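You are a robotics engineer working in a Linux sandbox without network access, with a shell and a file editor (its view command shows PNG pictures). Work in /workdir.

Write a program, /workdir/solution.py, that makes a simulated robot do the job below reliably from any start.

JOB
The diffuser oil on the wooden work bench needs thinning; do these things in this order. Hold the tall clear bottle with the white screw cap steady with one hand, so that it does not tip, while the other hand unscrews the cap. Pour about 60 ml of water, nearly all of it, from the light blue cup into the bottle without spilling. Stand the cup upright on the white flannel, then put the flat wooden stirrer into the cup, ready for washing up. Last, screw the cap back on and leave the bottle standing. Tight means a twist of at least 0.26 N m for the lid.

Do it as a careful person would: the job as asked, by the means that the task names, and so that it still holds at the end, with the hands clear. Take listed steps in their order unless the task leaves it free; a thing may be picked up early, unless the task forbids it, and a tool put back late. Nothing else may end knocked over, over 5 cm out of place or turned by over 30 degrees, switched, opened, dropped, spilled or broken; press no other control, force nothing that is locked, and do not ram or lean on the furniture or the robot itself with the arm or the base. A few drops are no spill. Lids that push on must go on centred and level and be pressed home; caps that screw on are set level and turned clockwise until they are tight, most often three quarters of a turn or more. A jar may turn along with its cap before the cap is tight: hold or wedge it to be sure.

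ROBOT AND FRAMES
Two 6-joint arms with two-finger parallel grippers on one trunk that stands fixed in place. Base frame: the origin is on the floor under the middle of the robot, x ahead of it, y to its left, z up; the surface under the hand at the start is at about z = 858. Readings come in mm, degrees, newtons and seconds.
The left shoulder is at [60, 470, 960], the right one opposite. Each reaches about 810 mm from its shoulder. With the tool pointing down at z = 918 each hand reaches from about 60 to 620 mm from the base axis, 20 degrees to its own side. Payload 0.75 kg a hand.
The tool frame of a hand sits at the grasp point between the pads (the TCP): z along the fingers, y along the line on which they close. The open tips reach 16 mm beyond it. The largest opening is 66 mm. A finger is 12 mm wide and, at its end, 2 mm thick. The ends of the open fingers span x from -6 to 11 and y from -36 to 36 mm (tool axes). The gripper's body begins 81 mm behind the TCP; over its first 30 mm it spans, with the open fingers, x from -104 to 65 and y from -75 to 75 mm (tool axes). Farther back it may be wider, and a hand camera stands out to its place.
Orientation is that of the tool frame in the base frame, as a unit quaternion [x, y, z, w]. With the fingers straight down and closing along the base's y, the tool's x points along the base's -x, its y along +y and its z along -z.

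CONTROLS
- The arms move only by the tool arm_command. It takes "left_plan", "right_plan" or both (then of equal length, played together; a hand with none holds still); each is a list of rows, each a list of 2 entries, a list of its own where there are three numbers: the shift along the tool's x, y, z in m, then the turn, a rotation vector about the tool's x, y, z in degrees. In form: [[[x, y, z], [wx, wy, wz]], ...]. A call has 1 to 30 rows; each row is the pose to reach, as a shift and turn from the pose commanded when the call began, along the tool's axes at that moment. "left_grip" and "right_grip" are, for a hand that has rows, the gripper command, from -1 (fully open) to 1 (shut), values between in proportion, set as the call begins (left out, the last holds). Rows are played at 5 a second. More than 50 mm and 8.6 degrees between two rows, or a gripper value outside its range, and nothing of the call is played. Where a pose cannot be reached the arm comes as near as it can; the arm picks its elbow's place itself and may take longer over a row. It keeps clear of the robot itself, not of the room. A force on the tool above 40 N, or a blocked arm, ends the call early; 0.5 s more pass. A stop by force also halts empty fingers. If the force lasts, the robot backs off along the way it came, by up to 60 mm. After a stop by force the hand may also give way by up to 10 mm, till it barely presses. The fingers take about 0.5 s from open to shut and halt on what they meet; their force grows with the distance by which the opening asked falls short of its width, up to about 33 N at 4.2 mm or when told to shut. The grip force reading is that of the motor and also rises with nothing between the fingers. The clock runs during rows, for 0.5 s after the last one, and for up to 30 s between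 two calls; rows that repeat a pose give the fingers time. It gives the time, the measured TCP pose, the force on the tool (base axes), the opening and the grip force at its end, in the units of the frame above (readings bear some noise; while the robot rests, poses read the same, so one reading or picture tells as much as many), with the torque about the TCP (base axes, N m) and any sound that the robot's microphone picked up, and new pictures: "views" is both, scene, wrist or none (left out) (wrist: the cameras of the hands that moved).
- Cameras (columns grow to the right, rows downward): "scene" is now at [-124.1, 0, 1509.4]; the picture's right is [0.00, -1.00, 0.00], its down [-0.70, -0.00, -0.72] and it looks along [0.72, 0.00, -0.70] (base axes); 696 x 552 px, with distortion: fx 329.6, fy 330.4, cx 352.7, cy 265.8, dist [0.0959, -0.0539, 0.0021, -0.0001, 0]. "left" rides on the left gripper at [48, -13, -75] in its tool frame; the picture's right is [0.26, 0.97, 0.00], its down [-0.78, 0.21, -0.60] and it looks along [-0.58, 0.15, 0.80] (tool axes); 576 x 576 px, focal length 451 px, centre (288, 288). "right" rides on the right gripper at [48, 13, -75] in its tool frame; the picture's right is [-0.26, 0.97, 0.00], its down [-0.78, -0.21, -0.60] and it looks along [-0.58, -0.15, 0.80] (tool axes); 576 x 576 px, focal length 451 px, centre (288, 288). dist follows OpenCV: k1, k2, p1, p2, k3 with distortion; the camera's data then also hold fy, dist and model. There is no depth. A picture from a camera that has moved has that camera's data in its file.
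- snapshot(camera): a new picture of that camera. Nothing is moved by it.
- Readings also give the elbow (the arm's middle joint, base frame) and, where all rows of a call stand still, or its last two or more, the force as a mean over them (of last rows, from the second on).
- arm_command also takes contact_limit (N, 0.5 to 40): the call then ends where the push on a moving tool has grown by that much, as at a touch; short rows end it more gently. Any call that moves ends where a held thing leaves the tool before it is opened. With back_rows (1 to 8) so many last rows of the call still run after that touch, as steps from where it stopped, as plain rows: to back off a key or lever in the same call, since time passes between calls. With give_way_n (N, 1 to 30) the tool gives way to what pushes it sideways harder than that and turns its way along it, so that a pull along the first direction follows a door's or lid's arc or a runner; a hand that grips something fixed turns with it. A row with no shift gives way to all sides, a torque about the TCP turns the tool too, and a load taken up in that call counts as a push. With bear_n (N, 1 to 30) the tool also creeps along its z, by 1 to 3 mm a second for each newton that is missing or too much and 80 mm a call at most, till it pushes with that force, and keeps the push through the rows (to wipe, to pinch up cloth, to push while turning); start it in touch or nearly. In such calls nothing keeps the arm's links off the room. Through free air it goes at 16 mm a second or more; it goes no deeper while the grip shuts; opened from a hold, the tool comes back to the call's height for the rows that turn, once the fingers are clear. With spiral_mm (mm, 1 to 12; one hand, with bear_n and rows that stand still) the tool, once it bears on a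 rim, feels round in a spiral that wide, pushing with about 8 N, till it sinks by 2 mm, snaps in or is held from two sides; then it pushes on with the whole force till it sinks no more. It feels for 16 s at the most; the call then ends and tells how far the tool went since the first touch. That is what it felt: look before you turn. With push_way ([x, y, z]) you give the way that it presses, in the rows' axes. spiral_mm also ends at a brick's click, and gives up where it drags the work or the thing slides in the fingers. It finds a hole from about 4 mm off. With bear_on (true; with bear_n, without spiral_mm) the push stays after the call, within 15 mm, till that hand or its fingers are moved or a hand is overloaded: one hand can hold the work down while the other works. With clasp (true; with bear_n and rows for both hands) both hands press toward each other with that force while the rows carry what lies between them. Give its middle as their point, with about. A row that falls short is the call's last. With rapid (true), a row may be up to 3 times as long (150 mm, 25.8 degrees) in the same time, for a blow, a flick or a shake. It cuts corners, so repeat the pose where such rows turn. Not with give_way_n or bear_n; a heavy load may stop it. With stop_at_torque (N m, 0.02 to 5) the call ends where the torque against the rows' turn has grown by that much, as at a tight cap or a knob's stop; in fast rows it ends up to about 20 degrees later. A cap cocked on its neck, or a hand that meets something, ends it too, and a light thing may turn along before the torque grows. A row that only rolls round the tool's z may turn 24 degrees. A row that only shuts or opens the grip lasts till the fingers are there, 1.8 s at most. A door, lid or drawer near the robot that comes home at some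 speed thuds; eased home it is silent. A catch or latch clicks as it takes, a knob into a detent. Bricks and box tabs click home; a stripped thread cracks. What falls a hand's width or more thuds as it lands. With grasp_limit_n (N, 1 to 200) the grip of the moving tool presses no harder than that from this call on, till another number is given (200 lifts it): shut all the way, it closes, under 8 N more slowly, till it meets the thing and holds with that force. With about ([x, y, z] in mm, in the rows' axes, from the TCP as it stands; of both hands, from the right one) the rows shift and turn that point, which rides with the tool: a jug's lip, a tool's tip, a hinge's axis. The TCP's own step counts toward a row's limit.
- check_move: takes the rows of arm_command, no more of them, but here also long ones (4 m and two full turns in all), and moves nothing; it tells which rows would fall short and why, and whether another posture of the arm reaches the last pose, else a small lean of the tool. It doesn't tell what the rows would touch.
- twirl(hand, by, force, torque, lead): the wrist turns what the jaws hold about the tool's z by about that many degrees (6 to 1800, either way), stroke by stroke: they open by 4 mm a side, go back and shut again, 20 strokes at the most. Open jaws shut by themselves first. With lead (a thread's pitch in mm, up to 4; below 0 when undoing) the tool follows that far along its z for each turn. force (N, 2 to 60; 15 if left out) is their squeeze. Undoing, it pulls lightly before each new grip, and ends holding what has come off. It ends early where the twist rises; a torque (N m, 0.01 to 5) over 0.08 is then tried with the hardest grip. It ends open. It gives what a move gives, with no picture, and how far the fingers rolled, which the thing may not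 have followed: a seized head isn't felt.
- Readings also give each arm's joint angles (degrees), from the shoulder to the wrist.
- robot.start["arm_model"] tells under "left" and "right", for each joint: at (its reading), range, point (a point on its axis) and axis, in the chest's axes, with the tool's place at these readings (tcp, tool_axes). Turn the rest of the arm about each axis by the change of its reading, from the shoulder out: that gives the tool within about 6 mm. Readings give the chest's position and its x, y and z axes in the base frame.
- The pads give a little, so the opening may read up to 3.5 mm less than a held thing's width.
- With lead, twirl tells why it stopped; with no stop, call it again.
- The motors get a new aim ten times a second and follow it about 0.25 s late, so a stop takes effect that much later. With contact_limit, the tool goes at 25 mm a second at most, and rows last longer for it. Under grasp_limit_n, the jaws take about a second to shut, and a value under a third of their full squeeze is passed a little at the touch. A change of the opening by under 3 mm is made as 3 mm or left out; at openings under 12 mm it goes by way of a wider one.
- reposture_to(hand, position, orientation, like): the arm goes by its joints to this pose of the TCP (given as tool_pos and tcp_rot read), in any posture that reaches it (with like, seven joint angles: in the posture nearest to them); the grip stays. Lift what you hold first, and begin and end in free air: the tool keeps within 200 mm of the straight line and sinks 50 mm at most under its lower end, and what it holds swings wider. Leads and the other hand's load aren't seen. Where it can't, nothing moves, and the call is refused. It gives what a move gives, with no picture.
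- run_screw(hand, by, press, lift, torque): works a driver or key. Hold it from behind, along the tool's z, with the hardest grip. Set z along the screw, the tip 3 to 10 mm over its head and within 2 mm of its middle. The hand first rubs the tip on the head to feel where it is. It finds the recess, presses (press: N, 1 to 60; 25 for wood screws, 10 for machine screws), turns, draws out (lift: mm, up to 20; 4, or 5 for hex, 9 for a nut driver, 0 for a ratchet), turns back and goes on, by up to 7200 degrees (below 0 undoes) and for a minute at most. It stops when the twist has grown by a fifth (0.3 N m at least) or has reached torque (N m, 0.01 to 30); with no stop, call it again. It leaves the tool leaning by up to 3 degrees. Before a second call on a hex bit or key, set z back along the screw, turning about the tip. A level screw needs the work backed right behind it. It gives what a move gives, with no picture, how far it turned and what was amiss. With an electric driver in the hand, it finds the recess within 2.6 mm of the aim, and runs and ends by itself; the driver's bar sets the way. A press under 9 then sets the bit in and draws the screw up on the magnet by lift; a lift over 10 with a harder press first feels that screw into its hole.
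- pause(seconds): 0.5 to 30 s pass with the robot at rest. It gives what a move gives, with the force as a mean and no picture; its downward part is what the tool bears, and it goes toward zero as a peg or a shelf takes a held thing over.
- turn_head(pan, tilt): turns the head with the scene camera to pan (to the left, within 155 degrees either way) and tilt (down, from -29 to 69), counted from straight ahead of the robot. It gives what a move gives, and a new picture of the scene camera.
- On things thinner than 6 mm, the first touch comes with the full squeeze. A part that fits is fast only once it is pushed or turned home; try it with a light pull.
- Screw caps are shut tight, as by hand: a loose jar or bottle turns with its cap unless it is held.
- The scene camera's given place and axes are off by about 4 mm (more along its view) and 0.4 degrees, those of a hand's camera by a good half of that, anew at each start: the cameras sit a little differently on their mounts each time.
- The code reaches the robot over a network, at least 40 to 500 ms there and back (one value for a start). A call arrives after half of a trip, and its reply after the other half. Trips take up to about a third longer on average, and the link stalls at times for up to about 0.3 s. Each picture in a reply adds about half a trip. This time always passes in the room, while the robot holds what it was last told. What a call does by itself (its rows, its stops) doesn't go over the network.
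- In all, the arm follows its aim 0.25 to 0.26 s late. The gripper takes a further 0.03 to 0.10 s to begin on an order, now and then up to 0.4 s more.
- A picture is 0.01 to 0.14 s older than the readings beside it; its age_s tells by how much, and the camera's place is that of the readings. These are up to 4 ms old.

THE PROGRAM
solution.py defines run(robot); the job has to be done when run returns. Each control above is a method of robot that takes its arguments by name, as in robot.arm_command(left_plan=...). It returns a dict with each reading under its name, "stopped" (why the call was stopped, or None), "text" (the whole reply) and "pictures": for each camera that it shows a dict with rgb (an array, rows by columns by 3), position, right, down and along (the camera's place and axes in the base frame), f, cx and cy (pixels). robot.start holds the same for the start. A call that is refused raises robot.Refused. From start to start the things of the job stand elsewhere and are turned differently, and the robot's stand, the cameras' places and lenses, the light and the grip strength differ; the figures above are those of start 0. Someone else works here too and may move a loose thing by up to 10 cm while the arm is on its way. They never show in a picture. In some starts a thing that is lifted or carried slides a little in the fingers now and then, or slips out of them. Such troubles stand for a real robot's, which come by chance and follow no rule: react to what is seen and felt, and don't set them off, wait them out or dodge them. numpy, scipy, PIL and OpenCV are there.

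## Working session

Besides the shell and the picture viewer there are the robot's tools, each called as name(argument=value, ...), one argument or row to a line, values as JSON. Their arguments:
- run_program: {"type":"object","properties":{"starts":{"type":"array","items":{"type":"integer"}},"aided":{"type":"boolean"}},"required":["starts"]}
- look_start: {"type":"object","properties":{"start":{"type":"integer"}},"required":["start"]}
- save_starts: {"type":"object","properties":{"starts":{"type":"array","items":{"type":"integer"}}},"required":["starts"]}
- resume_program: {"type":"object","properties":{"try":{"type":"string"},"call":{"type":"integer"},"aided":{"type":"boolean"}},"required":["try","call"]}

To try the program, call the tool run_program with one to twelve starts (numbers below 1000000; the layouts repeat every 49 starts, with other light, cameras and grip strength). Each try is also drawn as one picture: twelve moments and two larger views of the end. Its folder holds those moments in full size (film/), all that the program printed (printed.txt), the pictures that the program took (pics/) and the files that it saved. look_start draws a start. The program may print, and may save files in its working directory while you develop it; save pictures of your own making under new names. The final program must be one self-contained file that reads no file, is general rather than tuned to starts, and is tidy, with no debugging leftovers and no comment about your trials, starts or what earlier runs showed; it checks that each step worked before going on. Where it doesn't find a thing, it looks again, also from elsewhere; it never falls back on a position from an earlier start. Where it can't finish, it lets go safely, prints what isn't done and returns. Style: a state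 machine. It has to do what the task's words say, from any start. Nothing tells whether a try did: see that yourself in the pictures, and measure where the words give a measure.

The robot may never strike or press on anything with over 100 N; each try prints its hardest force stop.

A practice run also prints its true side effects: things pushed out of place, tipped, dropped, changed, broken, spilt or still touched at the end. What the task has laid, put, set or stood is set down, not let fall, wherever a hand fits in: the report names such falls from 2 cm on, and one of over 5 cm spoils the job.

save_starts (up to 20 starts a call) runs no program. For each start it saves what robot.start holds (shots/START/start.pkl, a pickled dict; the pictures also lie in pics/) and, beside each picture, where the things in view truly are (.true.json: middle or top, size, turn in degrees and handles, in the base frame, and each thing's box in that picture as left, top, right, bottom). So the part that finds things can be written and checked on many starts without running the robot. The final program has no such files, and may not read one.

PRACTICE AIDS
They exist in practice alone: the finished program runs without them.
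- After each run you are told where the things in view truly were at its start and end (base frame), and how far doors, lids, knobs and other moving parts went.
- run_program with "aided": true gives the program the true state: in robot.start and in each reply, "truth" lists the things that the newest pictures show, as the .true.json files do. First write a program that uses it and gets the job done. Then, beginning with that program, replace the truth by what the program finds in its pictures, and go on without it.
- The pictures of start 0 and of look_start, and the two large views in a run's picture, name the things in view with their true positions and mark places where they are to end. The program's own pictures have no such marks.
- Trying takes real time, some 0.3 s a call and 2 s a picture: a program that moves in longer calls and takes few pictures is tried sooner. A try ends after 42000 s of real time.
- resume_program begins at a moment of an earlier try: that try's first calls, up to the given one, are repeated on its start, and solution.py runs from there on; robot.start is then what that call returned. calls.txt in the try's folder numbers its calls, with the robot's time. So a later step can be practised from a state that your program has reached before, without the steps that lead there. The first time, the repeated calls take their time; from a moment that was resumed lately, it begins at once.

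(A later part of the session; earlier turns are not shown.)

```bash
cd /workdir/dev; cat a_kin.py b_cam.py c_see.py
```

```text
import collections
import contextlib
import functools
import heapq
import itertools

import cv2
import numpy as np
from scipy import ndimage
from scipy.sparse.csgraph import dijkstra
from scipy.spatial.distance import cdist
from scipy.spatial.transform import Rotation as Rot

# ---------------------------------------------------------------- kinematics

HANDS = ("left", "right")
UP = np.array([0.0, 0.0, 1.0])
UPPER_ARM, FOREARM, HAND_LENGTH = 305.9, 300.0, 199.7
ELBOW_SET = np.radians(11.25)
JOINT_LOW = np.radians([-120, -98, 39, -170, 6, -172])
JOINT_HIGH = np.radians([120, 68, 160, 170, 124, 172])
READY = np.radians([0, -22, 82, 0, 112, 0])


class Trouble(Exception):
    """A step has not worked."""


class Cramped(Trouble):
    """There is no room for a step with the things standing as they do."""


class Stuck(Trouble):
    """A thing does not yield, so that trying again is of little use."""


def unit(v):
    return v / np.linalg.norm(v, axis=-1, keepdims=True)


def ramp(x, low, high):
    return np.clip((x - low) / (high - low), 0, 1)


def rot_x(a):
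    c, s = np.cos(a), np.sin(a)
    return np.array([[1, 0, 0], [0, c, -s], [0, s, c]])


def rot_y(a):
    c, s = np.cos(a), np.sin(a)
    return np.array([[c, 0, s], [0, 1, 0], [-s, 0, c]])


def rot_z(a):
    c, s = np.cos(a), np.sin(a)
    return np.array([[c, -s, 0], [s, c, 0], [0, 0, 1]])


def righting(axis):
    """The least rotation that makes an axis point up."""
    return rot_z(np.pi) @ cv2.Rodrigues(np.pi * unit(axis + UP))[0]


def frame(position=(0, 0, 0), rotation=np.eye(3)):
    pose = np.eye(4)
    pose[:3, :3], pose[:3, 3] = rotation, position
    return pose


def apply(pose, points):
    return np.asarray(points, float) @ pose[:3, :3].T + pose[:3, 3]


def nudged(pose, values):
    """A pose shifted (mm) and turned (degrees) in its own axes."""
    return pose @ frame(values[:3], cv2.Rodrigues(np.radians(values[3:]))[0])


def turned(pose, degrees):
    return pose @ frame(rotation=rot_z(np.radians(degrees)))


def raised(pose, height):
    return frame(UP * height) @ pose


def backed(pose, distance):
    return pose @ frame((0, 0, -distance))


def tool_axes(heading, pitch, roll=0.0):
    """Fingers along a heading, pitched below the level and rolled (all in degrees)."""
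    return rot_z(np.radians(heading)) @ rot_y(np.radians(90 + pitch)) @ rot_z(np.radians(roll))


def gap_between(a, b):
    """Distance (mm) and angle (degrees) between two poses."""
    cosine = (np.trace(a[:3, :3].T @ b[:3, :3]) - 1) / 2
    return np.linalg.norm(a[:3, 3] - b[:3, 3]), np.degrees(np.arccos(np.clip(cosine, -1, 1)))


class Arm:
    """One arm. `error` holds its joint zeros, its base shift and its camera's shift and turn.

    `thing` is what it carries, and `hold` the tool's pose in that thing's frame.
    While it works on something, `entry` is the pose in free air from which it came in.
    """

    ERROR_SPREAD = np.r_[[1.2] * 3, [4.0] * 3, [8.0] * 3, [2.0] * 3, [0.25] * 3]

    def __init__(self, name, start):
        self.name = name
        self.side = 1.0 if name == "left" else -1.0
        self.shoulder = np.add(start["chest position"], start["arm_model"][name]["point"][1])
        self.error = np.zeros(15)
        self.note(start)
        self.aim = self.read.copy()
        self.goal = self.read.copy()
        self.way = np.zeros(6)
        self.trim = np.zeros(6)
        self.thing = self.hold = self.entry = self.other = None
        self.mount = np.linalg.inv(self.chain(self.read)[0]) @ camera_pose(start["pictures"][name])

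    def note(self, reply):
        """Takes the readings. The joint angles are rounded, so the finer tool position refines them."""
        q = np.radians(np.delete(reply[self.name + "_joint angles"], 2))
        pose, axes, points = self.chain(q)
        levers = np.cross(axes, pose[:3, 3] - points)
        self.read = q + levers @ np.linalg.solve(levers.T @ levers + 1e4 * np.eye(3),
                                                 reply[self.name + "_tool_pos"] - pose[:3, 3])
        self.opening = reply[self.name + "_grip_width"]

    @property
    def zero(self):
        return np.radians(self.error[:6])

    @property
    def joints(self):
        return self.read + self.zero

    @property
    def pose(self):
        return self.forward(self.joints)

    @property
    def load_pose(self):
        return self.pose @ np.linalg.inv(self.hold)

    def chain(self, q):
        """Tool pose, joint axes and points on these axes, for the nominal arm."""
        turn = -self.side
        waist = rot_z(turn * q[0])
        elbow = self.shoulder + (waist @ rot_y(q[1] + ELBOW_SET))[:, 2] * UPPER_ARM
        forearm = waist @ rot_y(q[1] + q[2]) @ rot_z(turn * q[3])
        wrist = elbow + forearm[:, 2] * FOREARM
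        tool = forearm @ rot_y(q[4]) @ rot_z(turn * q[5])
        axes = [turn * UP, waist[:, 1], waist[:, 1], turn * forearm[:, 2], forearm[:, 1], turn * tool[:, 2]]
        points = [self.shoulder, self.shoulder, elbow, wrist, wrist, wrist]
        return frame(wrist + tool[:, 2] * HAND_LENGTH, tool), np.array(axes), np.array(points)

    def forward(self, q):
        return frame(self.error[6:9]) @ self.chain(q)[0]

    def eye(self):
        """The camera's pose in the tool frame."""
        turn = Rot.from_rotvec(self.error[12:], degrees=True).as_matrix()
        return frame(self.mount[:3, 3] + self.error[9:12], turn @ self.mount[:3, :3])

    def posture(self, pose):
        """The joint angles that reach a pose, or None."""
        turn = -self.side
        wrist = pose[:3, 3] - pose[:3, 2] * HAND_LENGTH - self.shoulder - self.error[6:9]
        cosine = (wrist @ wrist - UPPER_ARM ** 2 - FOREARM ** 2) / (2 * UPPER_ARM * FOREARM)
        if abs(cosine) >= 1:
            return None
        bend = np.arccos(cosine)
        heading = np.arctan2(wrist[1], wrist[0])
        lean = (np.arctan2(np.hypot(wrist[0], wrist[1]), wrist[2])
                - np.arctan2(FOREARM * np.sin(bend), UPPER_ARM + FOREARM * cosine))
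        m = (rot_z(heading) @ rot_y(lean + bend)).T @ pose[:3, :3]
        q = np.array([turn * heading, lean - ELBOW_SET, bend + ELBOW_SET, turn * np.arctan2(m[1, 2], m[0, 2]),
                      np.arctan2(np.hypot(m[0, 2], m[1, 2]), m[2, 2]), turn * np.arctan2(m[2, 1], -m[2, 0])])
        return q if (q > JOINT_LOW).all() and (q < JOINT_HIGH).all() else None

    def follow(self, poses, q):
        """The joint path from q through the poses along straight lines, or None."""
        path, here = [q], self.forward(q)
        for pose in poses:
            distance, angle = gap_between(here, pose)
            steps = int(max(distance / 15, angle / 6)) + 1
            spin = cv2.Rodrigues(here[:3, :3].T @ pose[:3, :3])[0]
            for u in np.arange(1, steps + 1) / steps:
                q = self.posture(frame(here[:3, 3] * (1 - u) + pose[:3, 3] * u,
                                       here[:3, :3] @ cv2.Rodrigues(spin * u)[0]))
                if q is None or np.abs(q - path[-1]).max() > 0.6:
                    return None
                path.append(q)
            here = pose
        return path

    def trail(self, q, way):
        """How far weight and friction keep the joints off their command, after moving in the given ways."""
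        pose, axes, points = self.chain(q)
        masses = np.array([0.8, 0.7, 0.9, self.thing.mass if self.thing else 0.0])
        places = np.array([(points[1] + points[2]) / 2, (points[2] + points[3]) / 2,
                           apply(pose, (-10, 0, -120)), pose[:3, 3]])
        levers = places[None] - points[:, None]
        borne = np.arange(6)[:, None] <= np.array([1, 2, 5, 5])
        torque = (borne * (levers[..., 0] * axes[:, 1:2] - levers[..., 1] * axes[:, :1])) @ masses * 9.81e-3
        sag = np.array([0, 0.2, 0, 0, 0, 0]) + np.array([0, 0.18, 0.12, 0.5, 0.2, 0]) * torque
        friction = np.array([0.19, 0.42, 0.19, 0.21, 0.27, 0.23]) + np.array([0, 0.11, 0.07, 0, 0, 0]) * np.abs(torque)
        return np.radians(sag - friction * way)


# ---------------------------------------------------------------- cameras and their calibration

def camera_pose(picture):
    u, _, vt = np.linalg.svd(np.column_stack([picture["right"], picture["down"], picture["along"]]))
    return frame(picture["position"], u @ vt)


FINGER = np.array([[-6.5, 0, 16.5], [6.5, 0, 16.5], [-6.5, 3, 16.5], [6.5, 3, 16.5], [-14, 19, -20], [18, 19, -20],
                   [-24, 0, -50], [26, 0, -48], [-24, 30, -50], [28, 30, -48]])


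class Head:
    """The scene camera. `error` holds its shift and turn on the mount."""

    ERROR_SPREAD = np.r_[3.0, 3.0, 5.0, [0.3] * 3]

    def __init__(self):
        self.error = np.zeros(6)


class View:
    """A picture together with the place of its camera."""

    def __init__(self, picture, carrier):
        self.rgb = np.ascontiguousarray(picture["rgb"], np.uint8)
        self.focal = np.array([picture["f"], picture.get("fy", picture["f"])], float)
        self.centre = np.array([picture["cx"], picture["cy"]], float) - 0.5
        self.dist = np.array(picture.get("dist", np.zeros(5)), float)
        self.carrier = carrier
        self.on_hand = isinstance(carrier, Arm)
        self.read = carrier.read.copy() if self.on_hand else camera_pose(picture)
        self.opening = carrier.opening if self.on_hand else None
        self.place()

    def place(self):
        error = self.carrier.error
        if self.on_hand:
            self.tool = self.carrier.forward(self.read + self.carrier.zero)
            self.pose = self.tool @ self.carrier.eye()
        else:
            self.pose = nudged(self.read, error)
        self.origin = self.pose[:3, 3]

    def project(self, points):
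        """Pixels of points; those outside the lens's field land far off the picture."""
        local = (points - self.origin) @ self.pose[:3, :3]
        depth = np.maximum(local[..., 2], 1e-3)
        x, y = np.clip(local[..., 0] / depth, -9, 9), np.clip(local[..., 1] / depth, -9, 9)
        k1, k2, p1, p2, k3 = self.dist
        r2 = np.minimum(x * x + y * y, 2.0)
        radial = 1 + r2 * (k1 + r2 * (k2 + r2 * k3))
        bent = np.stack([x * radial + 2 * p1 * x * y + p2 * (r2 + 2 * x * x),
                         y * radial + 2 * p2 * x * y + p1 * (r2 + 2 * y * y)], -1)
        return bent * self.focal + self.centre

    def local_rays(self, pixels):
        scaled = ((np.asarray(pixels, float) - self.centre) / self.focal).reshape(-1, 1, 2)
        flat = cv2.undistortPoints(scaled, np.eye(3), self.dist).reshape(-1, 2)
        return unit(np.c_[flat, np.ones(len(flat))])

    def sees(self, points):
        pixels = self.project(points)
        return ((pixels > 0) & (pixels < self.rgb.shape[1::-1])).all(-1)

    def without(self, image, spheres):
        """The image with NaN wherever it shows the spheres."""
        corners = box(*[(-0.85, 0.85)] * 3)
        for pixels in self.project(spheres[:, None, :3] + (spheres[:, None, 3:] + 3) * corners):
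            if np.abs(pixels).max() < 2000:
                cv2.fillConvexPoly(image, cv2.convexHull(pixels.astype(np.int32)), np.nan)
        return image

    def black(self):
        """The large black areas, which are the robot."""
        soft = cv2.GaussianBlur(self.rgb.astype(np.float32), (0, 0), 1.5)
        dark = ((soft.max(2) < 41) & (soft[..., 1:].mean(2) < 1.3 * soft[..., 0] + 3)).astype(np.uint8)
        return cv2.morphologyEx(dark, cv2.MORPH_OPEN, np.ones((15, 15)))

    def tints(self):
        """Balanced brightness, and the logarithms of red and of blue over green; NaN on the robot."""
        hidden = self.black.copy()
        for side in (1, -1) if self.on_hand else ():
            corners = self.project(apply(self.tool, (FINGER + [0, self.opening / 2, 0]) * [1, side, 1]))
            cv2.fillConvexPoly(hidden, cv2.convexHull(corners.astype(np.int32)), 1)
        rgb = cv2.GaussianBlur(self.rgb.astype(np.float32), (0, 0), 0.6) * self.carrier.gains + 6
        rgb[cv2.dilate(hidden, np.ones((5, 5))) > 0] = np.nan
        return rgb[..., 1].copy(), np.log(rgb[..., 0] / rgb[..., 1]), np.log(rgb[..., 2] / rgb[..., 1])


def find_features(view):
    """Rays (camera axes) and descriptors of a picture's SIFT points, leaving out the black robot."""
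    robot = cv2.dilate(view.black, np.ones((15, 15)))
    sift = cv2.SIFT_create(nfeatures=2500, contrastThreshold=0.012, enable_precise_upscale=True)
    points, marks = sift.detectAndCompute(cv2.cvtColor(view.rgb, cv2.COLOR_RGB2GRAY), 1 - robot)
    if len(points) < 10:
        return None
    return view.local_rays([p.pt for p in points]), np.sqrt(marks / marks.sum(1, keepdims=True))


def match_views(views):
    """Matched features of all pairs of views: the two views' numbers and the two rays."""
    features = [find_features(view) for view in views]
    numbers, rays = [np.zeros((0, 2), int)], [np.zeros((0, 2, 3))]
    for i, j in itertools.combinations([k for k, f in enumerate(features) if f], 2):
        if np.linalg.norm(views[i].origin - views[j].origin) < 30:
            continue
        likeness = features[i][1] @ features[j][1].T
        own, mate = np.arange(len(likeness)), likeness.argmax(1)
        best, mutual = likeness[own, mate], likeness.argmax(0)[mate] == own
        likeness[own, mate] = 0
        clear = mutual & (1 - best < 0.66 * (1 - likeness.max(1)))
        if clear.sum() < 14:
            continue
        a, b = features[i][0][own[clear]], features[j][0][mate[clear]]
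        _, agree = cv2.findEssentialMat(a[:, :2] / a[:, 2:], b[:, :2] / b[:, 2:], np.eye(3),
                                        cv2.USAC_FAST, 0.995, 0.005, 400)
        if agree is not None and agree.sum() >= 13:
            agree = agree.ravel() > 0
            numbers.append(np.tile([i, j], (agree.sum(), 1)))
            rays.append(np.stack([a[agree], b[agree]], 1))
    return np.concatenate(numbers), np.concatenate(rays)


def calibrate(views, carriers):
    """Fits the errors of arms and head so that matched rays meet. Returns the points where they do."""
    numbers, rays = match_views(views)
    if len(numbers) < 600:
        raise Trouble("too few features to calibrate the arms")
    spread = np.concatenate([c.ERROR_SPREAD for c in carriers])
    firsts = np.cumsum([0] + [len(c.error) for c in carriers])
    shared, count = len(spread), len(views)
    jitter = np.concatenate([[0.4] * 3 + [0.06] * 3] * count)
    prior = 1 / np.r_[spread, jitter] ** 2
    state = np.zeros(len(prior))

    def place_all(values):
        for carrier, first in zip(carriers, firsts):
            carrier.error = values[first:first + len(carrier.error)].copy()
        for view in views:
            view.place()
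        return np.array([v.origin for v in views]), np.array([v.pose[:3, :3] for v in views])

    for scale in np.repeat([60, 20, 8, 3, 1.2, 0.7], 2) / 450:
        origins, axes = place_all(state)
        gain = np.zeros((count, 6, shared))
< truncated lines 363-424 >
...  return np.nansum(values, 0) / (np.isfinite(values).sum(0) + 0.06 * len(views))


def balance(views, bench):
    """Gives each camera the colour gains under which the bench has the colour of wood."""
    patch = level_grid((370, -450), (560, 550), bench, 5)
    for carrier in {view.carrier for view in views}:
        colours = np.concatenate([sample(v.rgb, v.project(patch)) for v in views if v.carrier is carrier])
        colours = colours[colours.max(2) > 50]
        tint = np.median(colours / np.maximum(colours[:, 1:2], 1), 0)
        carrier.gains = (WOOD / (tint * np.median(colours[:, 1]))).astype(np.float32)


def wooden(view):
    _, red, blue = view.tints
    return ramp(np.abs(red - 0.26), 0.16, 0.11) * ramp(np.abs(blue + 0.41), 0.22, 0.16)


def pale_wood(view):
    level, red, blue = view.tints
    woody = ramp(np.abs(red - 0.2), 0.22, 0.16) * ramp(np.abs(blue + 0.34), 0.3, 0.22)
    return woody * (np.log(level / WOOD[2]) + blue)


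def light_blue(view):
    _, red, blue = view.tints
    return ramp(blue - red, -0.2, 0.25) * ramp(blue, -0.2, -0.02)


def dark_blue(view):
    _, red, blue = view.tints
    bluer = cv2.morphologyEx(cv2.GaussianBlur(np.nan_to_num(blue - red / 2), (0, 0), 0.8), cv2.MORPH_TOPHAT, disc(40))
    return np.maximum(ramp(blue + red / 2, 0.02, 0.45), ramp(bluer, 0.04, 0.8))


def white(view):
    level, red, blue = view.tints
    return ramp(np.hypot(red, blue), 0.45, 0.05) * ramp(level, -20, 110)


def matt_grey(view):
    level, red, blue = view.tints
    grain = cv2.blur(np.nan_to_num(np.abs(cv2.Laplacian(np.log(level + 20), -1, ksize=3))), (5, 5))
    return ramp(np.hypot(red, blue), 0.6, 0.1) * ramp(grain, 0.9, 0.3)


def colours(view):
    """Unlike the shades above this has three channels, and any change of them counts as an edge."""
    level, red, blue = view.tints
    return np.dstack([0.3 * np.log(level), red, blue])


def outline(view, points):
    """Samples on the outline of a convex body: weights on its points, and outward normals in the picture."""
    pixels = view.project(points)
    hull = cv2.convexHull(pixels.astype(np.float32), returnPoints=False).ravel()
    after = np.roll(hull, -1)
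    edges = pixels[after] - pixels[hull]
    lengths = np.linalg.norm(edges, axis=1) + 1e-9
    ends = np.cumsum(lengths)
    marks = np.linspace(0, ends[-1], int(np.clip(ends[-1] / 4, 20, 300)), endpoint=False)
    edge = np.searchsorted(ends, marks)
    weights = np.zeros((len(marks), len(points)))
    weights[np.arange(len(marks)), hull[edge]] = (ends[edge] - marks) / lengths[edge]
    weights[np.arange(len(marks)), after[edge]] += 1 - weights.sum(1)
    return weights, edges[edge, ::-1] * [1, -1] / lengths[edge, None]


def fit_outline(parts, views, guess, spread, reaches=(9, 6, 4, 2.5, 1.5, 1.5)):
    """Moves a thing from a guessed pose until its parts' outlines lie on the edges of their shades in all views.

    The spread is the guess's doubt along and about its axes; the reaches are how far the edge is sought, in mm.
    Returns the pose and the share of the visible outline that fits.
    """
    sights = [(view, part, shade(view), kernel) for view in views for part, shade, kernel in parts
              if view.sees(apply(guess, part)).mean() > 0.2]
    values, share = np.zeros(6), 0.0
    prior = 1 / (np.array(spread) + 1e-3)
    for reach in reaches:
        slopes, misses, fitting, visible = [np.diag(prior)], [-values * prior], 0.0, 0
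        poses = [nudged(guess, values + 0.01 * e) for e in np.eye(7)[:, 1:]]
        for view, part, image, kernel in sights:
            points = apply(poses[0], part)
            weights, normals = outline(view, points)
            pixels = view.project(np.array([apply(pose, weights @ part) for pose in poses]))
            span = max(1.5, reach * view.focal[0] / np.linalg.norm(points.mean(0) - view.origin))
            steps = np.arange(-int(2 * span) - 4, int(2 * span) + 5) / 2
            profiles = sample(image, pixels[0, :, None] + steps[:, None] * normals[:, None])
            signs = ndimage.correlate1d(profiles, kernel, axis=1)[:, 4:-4]
            if signs.ndim == 3:
                signs = 0.3 * np.tanh(np.linalg.norm(signs, axis=2) / 0.3)
            steps, seen = steps[4:-4], np.isfinite(signs[:, signs.shape[1] // 2])
            signs = np.nan_to_num(signs)
            best = (signs * (1 - 0.4 * (steps / span) ** 2)).argmax(1)
            miss, strength = steps[best], ramp(signs[np.arange(len(best)), best], 0.03, 0.15) * seen
            fitting += np.sum(strength * (np.abs(miss) < max(1.1, (0.7 if image.ndim == 2 else 0.3) * span)))
            visible += seen.sum()
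            trust = np.sqrt(strength / (1 + (2.5 * miss / span) ** 2)) / 2
            slopes.append((np.sum((pixels[1:] - pixels[0]) * normals, 2) * trust).T / 0.01)
            misses.append(miss * trust)
        values = values + np.linalg.lstsq(np.concatenate(slopes), np.concatenate(misses), rcond=None)[0]
        share = fitting / max(visible, 25)
    return nudged(guess, values), share


def scan(thing, views, guess, spread):
    """Of many poses round a guess, those at whose outlines an even colour inside gives way to another."""
    offsets = np.random.default_rng(0).normal(size=(2000, 6)) * spread
    poses, scores = np.array([nudged(guess, offset) for offset in offsets]), 0
    for view, shape in itertools.product(views, thing.shapes):
        weights, normals = outline(view, apply(guess, shape))
        pixels = view.project(weights @ shape @ poses[:, :3, :3].transpose(0, 2, 1) + poses[:, None, :3, 3])
        step = normals * max(1.5, 1.3 * view.focal[0] / np.linalg.norm(apply(guess, shape.mean(0)) - view.origin))
        deep, inner, outer = (sample(colours(view), pixels + k * step) for k in (-3, -1, 1))
        leaps = np.linalg.norm(outer - inner, axis=2) - 1.5 * np.linalg.norm(inner - deep, axis=2)
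        scores = scores + np.nan_to_num(ramp(leaps, -0.05, 0.1), nan=0.5).sum(1)
    return poses[np.argsort(-scores)[:6]]


def fit_held(thing, views, guess, spread):
    """Fits a thing in the shadow of the fingers, where its shade tells its edge only roughly."""
    edges = [(shape, colours, EDGE) for shape in thing.shapes]
    starts = [guess, *scan(thing, views, guess, spread)]
    starts += [fit_outline(thing.held_parts, views, guess, spread, reaches)[0]
               for reaches in ((4, 3, 2, 1.5), (12, 9, 6, 4, 2.5, 1.5))]
    fits = [fit_outline(edges, views, start, np.minimum(spread, 2), (2, 1.5, 1, 1.5)) for start in starts]
    return max(fits, key=lambda fit: fit[1] - min(0.25, np.dot(gap_between(fit[0], guess), (0.006, 0.02))))


def disc(diameter):
    return cv2.getStructuringElement(cv2.MORPH_ELLIPSE, (int(diameter / CELL) | 1,) * 2)


def search(thing, views, grid):
    """How well a thing's marks stand out from the wood, for each of its yaws at each point of a level grid."""
    maps = [mosaic(views, shade, grid + UP * z) for _, shade, z in thing.marks]
    maps = [ramp(cv2.morphologyEx(image, cv2.MORPH_TOPHAT, disc(thing.width)), 0, thing.contrast) for image in maps]
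    wood = mosaic(views, wooden, grid)
    scores = np.zeros((len(thing.yaws), *wood.shape), np.float32)
    for score, yaw in zip(scores, np.radians(thing.yaws)):
        for image, (shapes, _, _) in zip(maps, thing.marks):
            inside = np.zeros((111, 111), np.uint8)
            for shape in shapes:
                corners = np.round((shape @ rot_z(yaw).T)[:, 1::-1] / CELL + 55).astype(np.int32)
                cv2.fillConvexPoly(inside, cv2.convexHull(corners), 1)
            border = cv2.dilate(inside, disc(28)) - inside
            score += (cv2.filter2D(image, -1, inside / inside.sum())
                      + cv2.filter2D(0.3 * wood - image, -1, border / border.sum())) / len(maps)
    return scores


def locate(thing, views, grid, allowed, height_doubt):
    """The pose of a thing that stands on the allowed part of a level grid, and how sure that is (0 to about 1).

    Its last known pose is preferred a little to the three places that stand out most.
    """
    scores, guesses, found = search(thing, views, grid), [], []
    scores *= allowed & (scores > 0)
    if thing.pose is not None:
        guesses.append((thing.pose, 1.7 * scores[:, np.linalg.norm(grid - thing.place, axis=2) < 12].max(initial=0)))
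    for _ in range(3):
        k, i, j = np.unravel_index(scores.argmax(), scores.shape)
        for yaw in thing.yaw_tries:
            pose, _ = fit_outline(thing.parts, views, turned(frame(grid[i, j]), thing.yaws[k] + yaw),
                                  thing.spread(10, 0), np.minimum([20, 14], thing.width / 6))
            guesses.append((pose, scores[k, i, j]))
        scores[:, np.linalg.norm(grid - grid[i, j], axis=2) < 25] = 0
    for guess, score in guesses:
        pose, share = fit_outline(thing.parts, views, guess, thing.spread(8, height_doubt),
                                  np.minimum([9, 6, 4, 2.5, 1.5, 1.5], thing.width / 6))
        found.append((pose, share * score ** 0.5))
    pose, sureness = max(found, key=lambda fit: fit[1])
    likes = [turned(pose, yaw) for yaw in range(0, 360, thing.symmetry)]
    return min(likes, key=lambda like: gap_between(like, guesses[0][0])[1]), sureness


# ---------------------------------------------------------------- the things of the job

def ring(radius, z, count=40, squareness=2.0):
    a = np.linspace(0, 2 * np.pi, count, endpoint=False)
    ways = np.c_[np.cos(a), np.sin(a)]
    return np.c_[radius * ways / np.linalg.norm(ways, squareness, axis=1)[:, None], np.full(count, float(z))]


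def box(xs, ys, zs):
    return np.array(list(itertools.product(xs, ys, zs)), float)


def balls(*groups):
    """Spheres (x, y, z, radius) from pairs of centres and a radius."""
    return np.concatenate([np.insert(np.reshape(centres, (-1, 3)) * 1.0, 3, radius, 1) for centres, radius in groups])


def moved(pose, spheres):
    return np.c_[apply(pose, spheres[:, :3]), spheres[:, 3]]


class Thing:
    """A loose thing. Its frame lies in the middle of its foot, z up; `pose` is None unless it lies by itself.

    It is searched for at all `yaws` by its `marks`, level cuts (shapes, shade, height) that are narrower than `width`.
    Its pose is fitted by its convex `parts` (points, shade, kernel). `body` holds the spheres that it fills.
    It is taken in one of its `grips` (cost, tool pose), turned by one of its `spins`: the fingers come in from
    `stand_off`, opened to `span`, and shut on its `girth`. Its `slides` (mm inward, mm down, degrees) span the
    ways in which it may shift in the fingers without leaving them.
    """

    yaws = yaw_tries = spins = [0]
    slides = []
    contrast, symmetry, mass = 0.7, 360, 0.0
    spills = flat = plain = False
    pose, done = None, False

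    @property
    def place(self):
        return self.pose[:3, 3]

    @property
    def spheres(self):
        return moved(self.pose, self.body)

    @property
    def held_parts(self):
        return self.parts

    @property
    def shapes(self):
        return [points for points, _, kernel in self.parts if kernel is EDGE]

    def fit_near(self, view):
        if self.plain:
            return fit_held(self, [view], self.pose, self.spread(4, 1))
        return fit_outline(self.parts, [view], self.pose, self.spread(4, 0 if self.flat else 1))

    def spread(self, across, up):
        return [across, across, up, 0, 0, 1.5 * across * (len(self.yaws) > 1)]


class Cap(Thing):
    name, width, spins = "cap", 70, range(0, 360, 15)
    stand_off, span, girth, plain = 55, 56, 36, True
    GRIP_HEIGHT = 23.0
    SHAPE = np.r_[ring(19.1, 0), ring(18.3, 28.5), ring(17, 30)]
    parts, held_parts = [(SHAPE, white, EDGE)], [(SHAPE, matt_grey, EDGE)]
    marks = [([SHAPE], white, 5), ([SHAPE], white, 28)]
    body = balls((np.r_[ring(11, 8, 6), ring(11, 22, 6)], 8))
    grips = [(cost, frame(UP * z, tool_axes(0, pitch)))
             for cost, z, pitch in ((0, GRIP_HEIGHT, 45), (0.5, GRIP_HEIGHT, 58), (1, GRIP_HEIGHT, 33))]


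class Bottle(Thing):
    name, width, symmetry, yaws, yaw_tries, spins = "bottle", 130, 90, (0, 45), (0, 30, 60), range(0, 360, 10)
    stand_off, span, girth, mass, spills = 70, 66, 36, 0.25, True
    CAP_SEAT, MOUTH, LEAD = 186.5, 213.0, 4.0
    LABEL = np.r_[ring(38.7, 22, 60, 3.3), ring(38.7, 106.5, 60, 3.3)]
    BAND = (ring(38, 108.5, 60, 3.3), dark_blue, RIDGE)
    COLLAR = np.r_[ring(19, 181), ring(19, 185)]
    body = balls((box([0], [0], [46, 75, 105]), 46), ([0, 0, 140], 30), ([0, 0, 175], 20), ([0, 0, 199], 22))
    grips = [(0, backed(frame(UP * 169, tool_axes(0, 4, 180)), 4))]
    shut = True

    @property
    def parts(self):
        top = Cap.SHAPE + UP * self.CAP_SEAT if self.shut else self.COLLAR
        return [(self.LABEL, white, EDGE), self.BAND, (top, white, EDGE)]

    @property
    def marks(self):
        return [([self.LABEL], white, 50)] + [([Cap.SHAPE], white, self.CAP_SEAT + 20)] * self.shut


class Cup(Thing):
    """Its glossy wall looks blue only a little inside its true outline."""

    name, width, spins = "cup", 130, range(0, 360, 15)
    stand_off, span, girth, mass, spills, plain = 75, 66, 57.5, 0.08, True, True
    RIM, HEIGHT, FLOOR = 33.1, 85.0, 8.5
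    shapes = [np.r_[ring(27.3, 0), ring(28.5, 2), ring(RIM, HEIGHT - 1), ring(RIM - 0.7, HEIGHT)]]
    parts = [(np.r_[ring(27.3, 0), ring(32.7, HEIGHT + 0.5)], light_blue, EDGE)]
    marks = [([ring(28 + z / 17, 0)], light_blue, z) for z in (5, 45, 82)]
    body = balls((np.concatenate([ring(20 + z / 17, z, 10) for z in (8, 31, 55, 78)]), 8))
    grips = [(cost, frame(UP * 35, tool_axes(0, pitch))) for cost, pitch in ((0, 32), (1.5, 44))]
    slides = list(itertools.product((0, 16), (0, 14, 28, 42), (-26, -13, 0, 13, 26)))


class Stirrer(Thing):
    """The paddle is at its +x end. The grips near the paddle only serve to move it."""

    name, width, yaws, contrast = "stirrer", 32, range(0, 360, 3), 0.25
    stand_off, span, girth, flat = 55, 40, 10.5, True
    TIP = (90, 0, 3)
    SHAPES = [box([-90, 50], [-6, 6], [0, 6]), box([50, 90], [-10, 10], [0, 6])]
    parts = [(shape, pale_wood, EDGE) for shape in SHAPES]
    marks = [(SHAPES, pale_wood, 5)]
    body = balls((box(range(-84, 50, 12), [0], [6]), 6), (box([58, 70, 84], [-4, 4], [6]), 6))
    grips = [(cost, frame((x, 0, z), tool_axes(heading, pitch))) for cost, x, z, heading, pitch in (
        (0, -48, 19.5, 0, 50), (0, -48, 19.5, 0, 65), (0.5, -48, 18, 0, 80),
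        (3, -48, 17.5, 0, 105), (3, -48, 17.5, 180, 85), (4, -30, 19.5, 180, 60),
        (8, 20, 19.5, 0, 65), (8, 20, 19.5, 180, 65))]
    slides = [(0, 0, angle) for angle in range(-50, 51, 10)]


class Flannel(Thing):
    name, width, symmetry, yaws = "flannel", 200, 90, range(0, 90, 6)
    THICK = 4.0
    SHAPE = box([-79, 79], [-79, 79], [3])
    parts = [(SHAPE, white, EDGE)]
    marks = [([SHAPE], white, 4)]
    body = balls((box([-55, 0, 55], [-55, 0, 55], [-26]), 30))
```

```bash
cd /workdir/dev; sed -n 145,186p b_cam.py; sed -n 1,25p c_see.py; cat d_move.py e_plan.py
```

```text
    for scale in np.repeat([60, 20, 8, 3, 1.2, 0.7], 2) / 450:
        origins, axes = place_all(state)
        gain = np.zeros((count, 6, shared))
        for k in range(shared):
            moved, swung = place_all(state + 0.01 * (np.arange(len(state)) == k))
            spin = Rot.from_matrix(swung @ axes.transpose(0, 2, 1)).as_rotvec(degrees=True)
            gain[:, :, k] = np.c_[moved - origins, spin] / 0.01
        gain = np.c_[gain.reshape(-1, shared), np.eye(6 * count)]
        own = state[shared:].reshape(-1, 6)
        origins, axes = origins + own[:, :3], Rot.from_rotvec(own[:, 3:], degrees=True).as_matrix() @ axes

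        ends, ways = origins[numbers], np.einsum("nkij,nkj->nki", axes[numbers], rays)
        miss = ray_miss(ends, ways)
        slope = np.zeros((len(miss), 2, 6))
        for end, k in itertools.product(range(2), range(3)):
            nudge = np.zeros((2, 3))
            nudge[end, k] = 1e-3
            slope[:, end, k] = (ray_miss(ends + nudge, ways) - miss) / 1e-3
            slope[:, end, k + 3] = (ray_miss(ends, ways + np.cross(np.radians(nudge), ways)) - miss) / 1e-3
        slope[:, 1, :3] = -slope[:, 0, :3]
        weight = 1 / (1 + (miss / scale) ** 2) * (450 / 1.0) ** 2
        columns, slope = (numbers[:, :, None] * 6 + np.arange(6)).reshape(-1, 12), slope.reshape(-1, 12)
        normal, pull = np.zeros((6 * count, 6 * count)), np.zeros(6 * count)
        np.add.at(normal, (columns[:, :, None], columns[:, None]), np.einsum("n,ni,nj->nij", weight, slope, slope))
        np.add.at(pull, columns, (weight * miss)[:, None] * slope)
        state -= np.linalg.solve(gain.T @ normal @ gain + np.diag(prior), gain.T @ pull + prior * state)
    place_all(state)
    good = np.abs(miss) < 1 / 450
    if good.mean() < 0.5:
        raise Trouble("the arms' calibration does not fit the pictures")
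    good &= np.sum(ways[:, 0] * ways[:, 1], 1) < np.cos(np.radians(12))
    across = np.eye(3) - ways[good, :, :, None] * ways[good, :, None, :]
    return np.linalg.solve(across.sum(1), (across @ ends[good, :, :, None]).sum(1))[..., 0]


def ray_miss(ends, ways):
    """The angle by which each pair of rays fails to meet."""
    base = ends[:, 1] - ends[:, 0] + 1e-6
    a, b = np.cross(base, ways[:, 0]), np.cross(base, ways[:, 1])
    return np.sum(a * ways[:, 1], 1) / np.sqrt(np.sum(a * a + b * b, 1))


# ---------------------------------------------------------------- seeing

WOOD = np.array([176.0, 138.0, 95.0])
CELL = 2.5
EDGE = np.array([1, 2, 3, 2, 0, -2, -3, -2, -1]) / 8
RIDGE = np.array([1, 2, 3, 4, 5, 4, 3, 2, 1]) / 25


def sample(image, pixels):
    """Values of an image at a table of pixels; NaN outside it."""
    return cv2.remap(image.astype(np.float32), pixels.astype(np.float32), None, cv2.INTER_LINEAR,
                     borderValue=[np.nan] * 4)


def level_grid(low, high, z, step=CELL):
    axes = np.arange(low[0], high[0], step), np.arange(low[1], high[1], step), z
    return np.stack(np.meshgrid(*axes, indexing="ij"), -1)[:, :, 0]


def mosaic(views, shade, grid):
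    """The mean shade that the views show at the points of a grid; 0 where none shows them."""
    values = np.array([sample(shade(view), view.project(grid)) for view in views])
    return np.nansum(values, 0) / (np.isfinite(values).sum(0) + 0.06 * len(views))


# ---------------------------------------------------------------- driving the robot

MAX_OPENING = 66.0
SURVEY = {
    "left": [[-6, -61, 132, 81, 72, 67], [-8, 11, 61, 78, 108, 46], [7, 18, 49, 60, 104, 55],
             [82, 5, 60, -20, 118, 87], [80, -2, 88, -63, 91, -41], [63, 13, 70, -74, 101, -120],
             [50, 20, 51, -52, 78, -153], [81, -24, 112, -68, 35, -162], [-26, -40, 106, 18, 84, -119]],
    "right": [[-5, 9, 55, 18, 112, -85], [0, 7, 76, 91, 80, 74], [-32, -55, 131, 84, 72, 116],
              [5, -60, 129, 52, 62, 68], [30, 20, 49, 38, 90, 34], [73, -9, 96, -44, 48, 163],
              [63, -15, 102, -74, 38, -83], [56, 22, 49, -50, 85, -131], [79, -16, 85, -32, 116, 13]],
}


class Driver:
    """Plays joint paths as rows, makes up for the soft joints and keeps the readings."""

    def __init__(self, robot):
        self.robot = robot
        self.arms = {name: Arm(name, robot.start) for name in HANDS}
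        for arm, other in itertools.permutations(self.arms.values()):
            arm.other = other
        self.head = Head()
        self.reply = robot.start

    def call(self, control, **arguments):
        try:
            self.reply = getattr(self.robot, control)(**arguments)
        except self.robot.Refused as refusal:
            raise Trouble(f"{control} was refused: {refusal}") from None
        for arm in self.arms.values():
            if arm.name + "_joint angles" in self.reply:
                arm.note(self.reply)
        return self.reply

    def view(self, arm):
        return View(self.robot.snapshot(camera=arm.name)["pictures"][arm.name], arm)

    def scene(self, pan=0.0, tilt=48.0):
        return View(self.call("turn_head", pan=float(pan), tilt=float(tilt))["pictures"]["scene"], self.head)

    def send(self, aims, **options):
        """Plays lists of motor aims, all of one length, for one or both arms."""
        poses = {arm: [arm.chain(q)[0] for q in [arm.aim, *rows]] for arm, rows in aims.items()}
        sizes = np.max([[gap_between(a, b) for a, b in zip(p, p[1:])] for p in poses.values()], 0)
        parts = (sizes / [45, 7.5]).max(1).astype(int) + 1
        times = np.concatenate([k + np.arange(1, n + 1) / n for k, n in enumerate(parts)])
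        aims = {arm: resample([arm.aim, *rows], np.arange(len(rows) + 1), times) for arm, rows in aims.items()}
        for batch in np.array_split(np.arange(len(times)), -(-len(times) // 30)):
            plans = {}
            for arm, rows in aims.items():
                undo = np.linalg.inv(arm.chain(arm.aim)[0])
                steps = [undo @ arm.chain(q)[0] for q in rows[batch]]
                plans[arm.name + "_plan"] = [
                    [(s[:3, 3] / 1000).tolist(), Rot.from_matrix(s[:3, :3]).as_rotvec(degrees=True).tolist()]
                    for s in steps]
            reply = self.call("arm_command", **plans, **options)
            for arm, rows in aims.items():
                arm.aim = rows[batch[-1]]
                if reply["stopped"]:
                    self.rejoin(arm)
            if reply["stopped"]:
                break
        return reply

    def rejoin(self, arm):
        """Takes up an arm's state after the robot has moved or stopped it by itself."""
        arm.goal = arm.joints
        arm.aim = arm.read - arm.trail(arm.goal, 0)
        arm.way, arm.trim = np.zeros(6), np.zeros(6)

    def anchor(self, arm):
        """In free air: commands the present aim outright, so that later rows start from a known pose."""
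        pose = arm.chain(arm.aim)[0]
        self.call("reposture_to", hand=arm.name, position=pose[:3, 3].tolist(),
                  orientation=Rot.from_matrix(pose[:3, :3]).as_quat().tolist(),
                  like=np.insert(np.degrees(arm.aim), 2, 0).tolist())
        arm.trim = np.zeros(6)

    def play(self, paths, speed=150.0, spin=36.0, **options):
        """Moves along joint paths, easing in and out; speed is in mm and spin in degrees a second."""
        paths = {arm: np.array([arm.goal, *path]) for arm, path in paths.items()}
        clocks = {}
        for arm, path in paths.items():
            poses = [arm.chain(q)[0] for q in path]
            sizes = np.array([gap_between(a, b) for a, b in zip(poses, poses[1:])]) / [speed, spin]
            swing = np.degrees(np.abs(np.diff(path, axis=0)).max(1)) / (1.6 * spin)
            clocks[arm] = np.r_[0, np.cumsum(np.maximum(sizes.max(1), swing) + 1e-6)]
        count = int(5 * max(clock[-1] for clock in clocks.values())) + 3
        pace = np.minimum(np.minimum(np.arange(count) + 1, count - np.arange(count)), 3)
        aims = {}
        for arm, path in paths.items():
            aims[arm] = []
            for q in resample(path, clocks[arm] / clocks[arm][-1], np.cumsum(pace) / pace.sum()):
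                step = q - arm.goal
                arm.way = np.clip(arm.way + step / np.radians(0.08), -1, 1)
                arm.trim = arm.trim * np.exp(-np.abs(step).max() / 0.5)
                arm.goal = q
                aims[arm].append(q - arm.zero - arm.trail(q, arm.way) + arm.trim)
        return self.send(aims, **options)

    def move(self, arm, path, **options):
        if path is None:
            raise Cramped(f"the {arm.name} arm cannot reach where it has to go")
        reply = self.play({arm: path}, **options)
        if reply["stopped"]:
            raise Trouble(f"the {arm.name} arm was stopped: {reply['stopped']}")

    def line(self, arm, *poses, **options):
        self.move(arm, arm.follow(poses, arm.goal), **options)

    def settle(self, arm, within=2.5, tries=3):
        """Trims the motors' aim until the tool rests on its goal."""
        for _ in range(tries):
            distance, angle = gap_between(arm.pose, arm.forward(arm.goal))
            short = np.clip(arm.goal - arm.joints, -0.03, 0.03)
            short[np.abs(short) < np.radians([0.1, 0.12, 0.25, 0.35, 0.3, 0.4])] = 0
            if (distance < within and angle < 1.2) or not short.any():
                break
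            arm.trim = arm.trim + np.where(short * arm.way < 0, 0.2, 0.8) * short
            arm.way = np.where(short == 0, arm.way, np.sign(short))
            self.send({arm: [arm.goal - arm.zero - arm.trail(arm.goal, arm.way) + arm.trim] * 2})

    def ease(self, arm):
        """Takes the push off a tool that has met something, without moving it."""
        arm.goal, arm.way = arm.joints, np.zeros(6)
        self.play({arm: [arm.goal]})

    def touch_down(self, arm, pose):
        """Sinks in short steps to a pose and past it, until the tool stays behind because it has met the bench."""
        before = np.inf
        for height in np.arange(1.5, -14, -2.5):
            path = arm.follow([raised(pose, height)], arm.goal)
            if not path or self.play({arm: path}, speed=15.0)["stopped"] or arm.pose[2, 3] > before - 1:
                break
            before = arm.pose[2, 3]
        if arm.pose[2, 3] > pose[2, 3] + 12:
            raise Trouble(f"the {arm.name} hand does not get down to the bench")
        self.ease(arm)

    def leave(self, arm, pose):
        """Goes out to a pose in free air."""
        self.line(arm, pose, speed=55.0)
        arm.entry = None

    def grip(self, arm, opening):
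        """Sets the fingers' opening; 0 shuts them. Returns the opening reached."""
        order = {arm.name + "_grip": float(np.clip(1 - 2 * opening / MAX_OPENING, -1, 1))}
        if opening == 0 or abs(arm.opening - opening) > 1.5:
            self.send({arm: [arm.aim] * 4}, **order)
        return arm.opening

    def survey(self):
        """Pictures of the bench from many postures of both arms, and from the head."""
        views = [self.scene(pan) for pan in (15, -15)]
        for arm in self.arms.values():
            self.anchor(arm)
        for k in range(len(SURVEY["left"])):
            paths = {arm: np.linspace(arm.goal, np.radians(SURVEY[name][k]), 20) for name, arm in self.arms.items()}
            if self.play(paths, speed=220.0)["stopped"]:
                raise Trouble("an arm was stopped while looking round")
            pictures = self.send({arm: [arm.aim] for arm in paths}, views="wrist")["pictures"]
            views += [View(pictures[arm.name], arm) for arm in paths]
        self.play({arm: np.linspace(arm.goal, READY, 20) for arm in self.arms.values()}, speed=220.0)
        return views


def resample(path, clock, times):
    return np.array([np.interp(times, clock, column) for column in np.transpose(path)]).T


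# ---------------------------------------------------------------- keeping clear

FINGER_BALLS = balls((box([-3, 6], [2.5], [12.5]), 3.5), (box([-4.5, 6], [5], [0]), 6), (box([-7, 9], [9], [-16]), 9),
                     (box([-11, 14], [13], [-33]), 13), (box([-11, 14], [16], [-52]), 16), ([0, 16, -76], 24))
HAND_BALLS = balls((box([-14, 8], [-58, -29, 0, 29, 58], [-102]), 24), ([44, 0, -92], 21), ([-50, 0, -115], 30),
                   ([-80, 0, -107], 32), ([0, 0, -135], 40), ([15, 0, -170], 45))
NO_BALLS = np.zeros((0, 4))
LEVERS = np.array([700, 700, 500, 220, 240, 120])
CLEAR = 25.0

Plan = collections.namedtuple("Plan", "cost arm stances hold path")


def cheapest(plans):
    return min(filter(None, plans), key=lambda plan: plan.cost, default=None)


def spacing(a, b):
    """The least gap between two sets of spheres."""
    return (cdist(a[:, :3], b[:, :3]) - a[:, 3:] - b[:, 3]).min(initial=np.inf)


def tip_balls(opening, thing=None, hold=None):
    """The spheres of both fingers and of what they hold, in the tool frame."""
    finger = FINGER_BALLS + [0, opening / 2, 0, 0]
    return np.r_[finger, finger * [1, -1, 1, 1], moved(np.linalg.inv(hold), thing.body) if thing else NO_BALLS]


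def link_balls(arm, q):
    """The tool's pose, and the spheres from the arm's foot to its wrist; the seventh is the elbow."""
    pose, _, points = arm.chain(q)
    links = np.c_[resample(points[1:4], [0, 5, 12], [0, *range(13)]) + arm.error[6:9], [95] + [42] * 13]
    links[0, 2] -= 50
    return frame(arm.error[6:9]) @ pose, links


def strain(arm, poses):
    """How near to its joints' limits an arm comes at the worst of some poses; infinite if there is no play left."""
    worst = 0.0
    for pose in poses:
        q = arm.posture(pose)
        margins = 0 if q is None else np.degrees(np.minimum(q - JOINT_LOW, JOINT_HIGH - q))
        if np.min(margins) < 4:
            return np.inf
        worst = max(worst, ramp(margins, np.array([15, 17, 22, 22, 24, 22]), 0) ** 2 @ [3, 4, 6, 4, 5, 4])
    return worst


class Bench:
    """The bench top: where it is bare, and how far any point is from the clutter on it.

    The spheres are the places where things of the job have been seen, which do not count as clutter.
    """

    STEP, TALL = 8.0, 280.0

    def __init__(self, views, z, spheres):
        self.z = z
        self.grid = level_grid((100, -800), (900, 800), z, self.STEP)
        self.sides = spheres[:, 1].min(initial=-530) - 70, spheres[:, 1].max(initial=480) + 120
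        apart = np.array([cdist(row[:, :2], spheres[:, :2]) - spheres[:, 3] for row in self.grid], np.float32)
        woods = {view: view.without(wooden(view), spheres) for view in views}
        levels = np.arange(0, self.TALL + 160, self.STEP)
        air = np.array([mosaic(views, woods.get, self.grid + UP * level) for level in levels[:13]]) > 0.35
        air[0] |= (apart < 20).any(2)
        specks, _ = ndimage.label(~air[0], np.ones((3, 3)))
        air[0] |= np.bincount(specks.ravel())[specks] < 5
        labels, _ = ndimage.label(ndimage.binary_opening(air[0], iterations=3))
        top = labels == 1 + np.bincount(labels.ravel())[1:].argmax()
        columns = np.flatnonzero(top.any(0) & (np.abs(self.grid[0, :, 1]) < 450))
        edge = np.polyval(np.polyfit(columns, top.argmax(0)[columns], 1), np.arange(top.shape[1]))
        self.depth = depth = (np.arange(len(top))[:, None] - edge) * self.STEP
        heights = np.where(air.any(0), air.argmax(0) * self.STEP, self.TALL) * (depth > 150)
        self.bare = (ndimage.distance_transform_edt(air[0] & (depth > 0)) - 1) * self.STEP
        filled = ndimage.grey_dilation(heights, 3)[..., None] > levels
        filled |= np.maximum.accumulate(heights == self.TALL)[..., None] & (levels < self.TALL)
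        overhung = (depth > 275) & (apart[..., spheres[:, 2] > z + 150] > 210).all(2)
        filled |= overhung[..., None] & (levels > 160) & (levels <= self.TALL)
        self.distances = ndimage.distance_transform_edt(~filled) * self.STEP

    def look_up(self, table, points):
        cells = (points - self.grid[0, 0]) / self.STEP
        return ndimage.map_coordinates(table, cells.T[:table.ndim], order=1, mode="nearest")

    def side_room(self, y):
        return np.minimum(y - self.sides[0], self.sides[1] - y)

    def clearance(self, spheres):
        """The least gap between spheres and the clutter, or the sides of the space that the robot knows."""
        gaps = np.minimum(self.look_up(self.distances, spheres[:, :3]), self.side_room(spheres[:, 1]) + CLEAR)
        return (gaps - spheres[:, 3]).min()


class Space:
    """The free space of one arm, with the other in any of the postures `beside`.

    Where `near` is given, the tips (fingers and load) may come close to these things, to the bench and to the
    other arm's tips.
    """

    def __init__(self, arm, bench, things, tips, near, beside):
        self.arm, self.bench, self.tips, self.exempt = arm, bench, tips, 0 if near is None else len(tips)
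        lying = [thing for thing in things if thing.pose is not None]
        self.far = np.concatenate([NO_BALLS] + [t.spheres for t in lying if t not in (near or ())])
        self.near = np.concatenate([NO_BALLS] + [t.spheres for t in lying if t in (near or ())])
        for pose, links in (link_balls(arm.other, q) for q in beside):
            self.far = np.r_[self.far, links, moved(pose, HAND_BALLS)]
            self.near = np.r_[self.near, moved(pose, tip_balls(MAX_OPENING, arm.other.thing, arm.other.hold))]

    def room(self, q):
        pose, links = link_balls(self.arm, q)
        hand = moved(pose, np.r_[self.tips, HAND_BALLS])
        whole = np.r_[hand, links[5:]]
        wary = whole[self.exempt:]
        return min(self.bench.clearance(whole), spacing(whole, self.far), spacing(wary, self.near),
                   (wary[:, 2] - wary[:, 3]).min() - self.bench.z, spacing(hand[:-2], links) + CLEAR,
                   self.bench.side_room(links[6, 1]) - 85)

    def plans(self, scripts, toward=None):
        """Plans, the cheapest first, for those scripts (cost, stances of a thing, hold on it) that can be played.

        Those that begin near the posture `toward` are preferred.
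        """
        queue = []
        for k, (cost, stances, hold) in enumerate(scripts):
            cost += strain(self.arm, (s @ hold for s in stances))
            if cost < np.inf:
                way = 0 if toward is None else np.linalg.norm((self.arm.posture(stances[0] @ hold) - toward) * LEVERS)
                queue.append((cost + way / 300, k, stances, hold, None))
        heapq.heapify(queue)
        while queue:
            cost, k, stances, hold, path = heapq.heappop(queue)
            if path:
                yield Plan(cost, self.arm, stances, hold, path)
                continue
            path = self.arm.follow([s @ hold for s in stances[1:]], self.arm.posture(stances[0] @ hold))
            room = min(map(self.room, path[:-1:2] + path[-1:])) if path else 0
            if room > 6:
                heapq.heappush(queue, (cost + 4 * ramp(room, 28, 6) ** 2, k, stances, hold, path))

    def route(self, start, goal, upright=None):
        """A clear joint path between two postures, or None. `upright` is a tool axis that has to keep pointing up."""
        ends = np.array([start, goal])
        slack = np.array([self.room(q) - 2 for q in ends])

        def lean(q):
            return 0 if upright is None else np.degrees(np.arccos(0.9999 * self.arm.chain(q)[0][2, :3] @ upright))

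        def fits(q):
            if lean(q) > most_lean:
                return False
            return self.room(q) >= min(clear, *(slack + 0.1 * np.linalg.norm((ends - q) * LEVERS, axis=1)))

        def leg(i, j):
            return np.linspace(nodes[i], nodes[j], int(np.linalg.norm((nodes[i] - nodes[j]) * LEVERS) / 18) + 2)[1:]

        most_lean = max(24, lean(start) + 3)
        for count, clear in ((0, CLEAR), (40, CLEAR), (200, CLEAR), (240, CLEAR / 2)):
            nodes = np.array([start, goal, *filter(fits, self.vias(ends, upright, count))])
            lengths, proven = cdist(nodes * LEVERS, nodes * LEVERS) + 60, set()
            for _ in range(1 + 6 * count):
                nexts = dijkstra(lengths, indices=1, return_predecessors=True)[1]
                if nexts[0] < 0:
                    break
                legs = [(0, nexts[0])]
                while legs[-1][1] != 1:
                    legs.append((legs[-1][1], nexts[legs[-1][1]]))
                for i, j in sorted(set(legs) - proven):
                    if not all(map(fits, [*leg(i, j)[3::6], *leg(i, j)])):
                        lengths[i, j] = lengths[j, i] = 0
                        break
                    proven.add((i, j))
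                else:
                    return np.concatenate([leg(i, j) for i, j in legs])
        return None

    def vias(self, ends, upright, count):
        """Postures by which a route might go: off both ends, and at random between them."""
        poses = [raised(backed(self.arm.forward(q), back), up)
                 for q in ends for back in (0, 70) for up in (15, 70, 150, 240)][:count]
        chance = np.random.default_rng(count)
        for u in chance.uniform(size=count):
            pose = self.arm.forward([1 - u, u] @ ends + chance.normal(size=6) * (0.2 + count / 1000))
            if upright is not None:
                pose[:3, :3] = righting(pose[:3, :3] @ upright) @ pose[:3, :3]
            poses.append(raised(pose, chance.uniform(0, 200)))
        postures = [self.arm.posture(pose) for pose in poses if pose[2, 3] < self.bench.z + 450]
        return [q for q in postures if q is not None]
```

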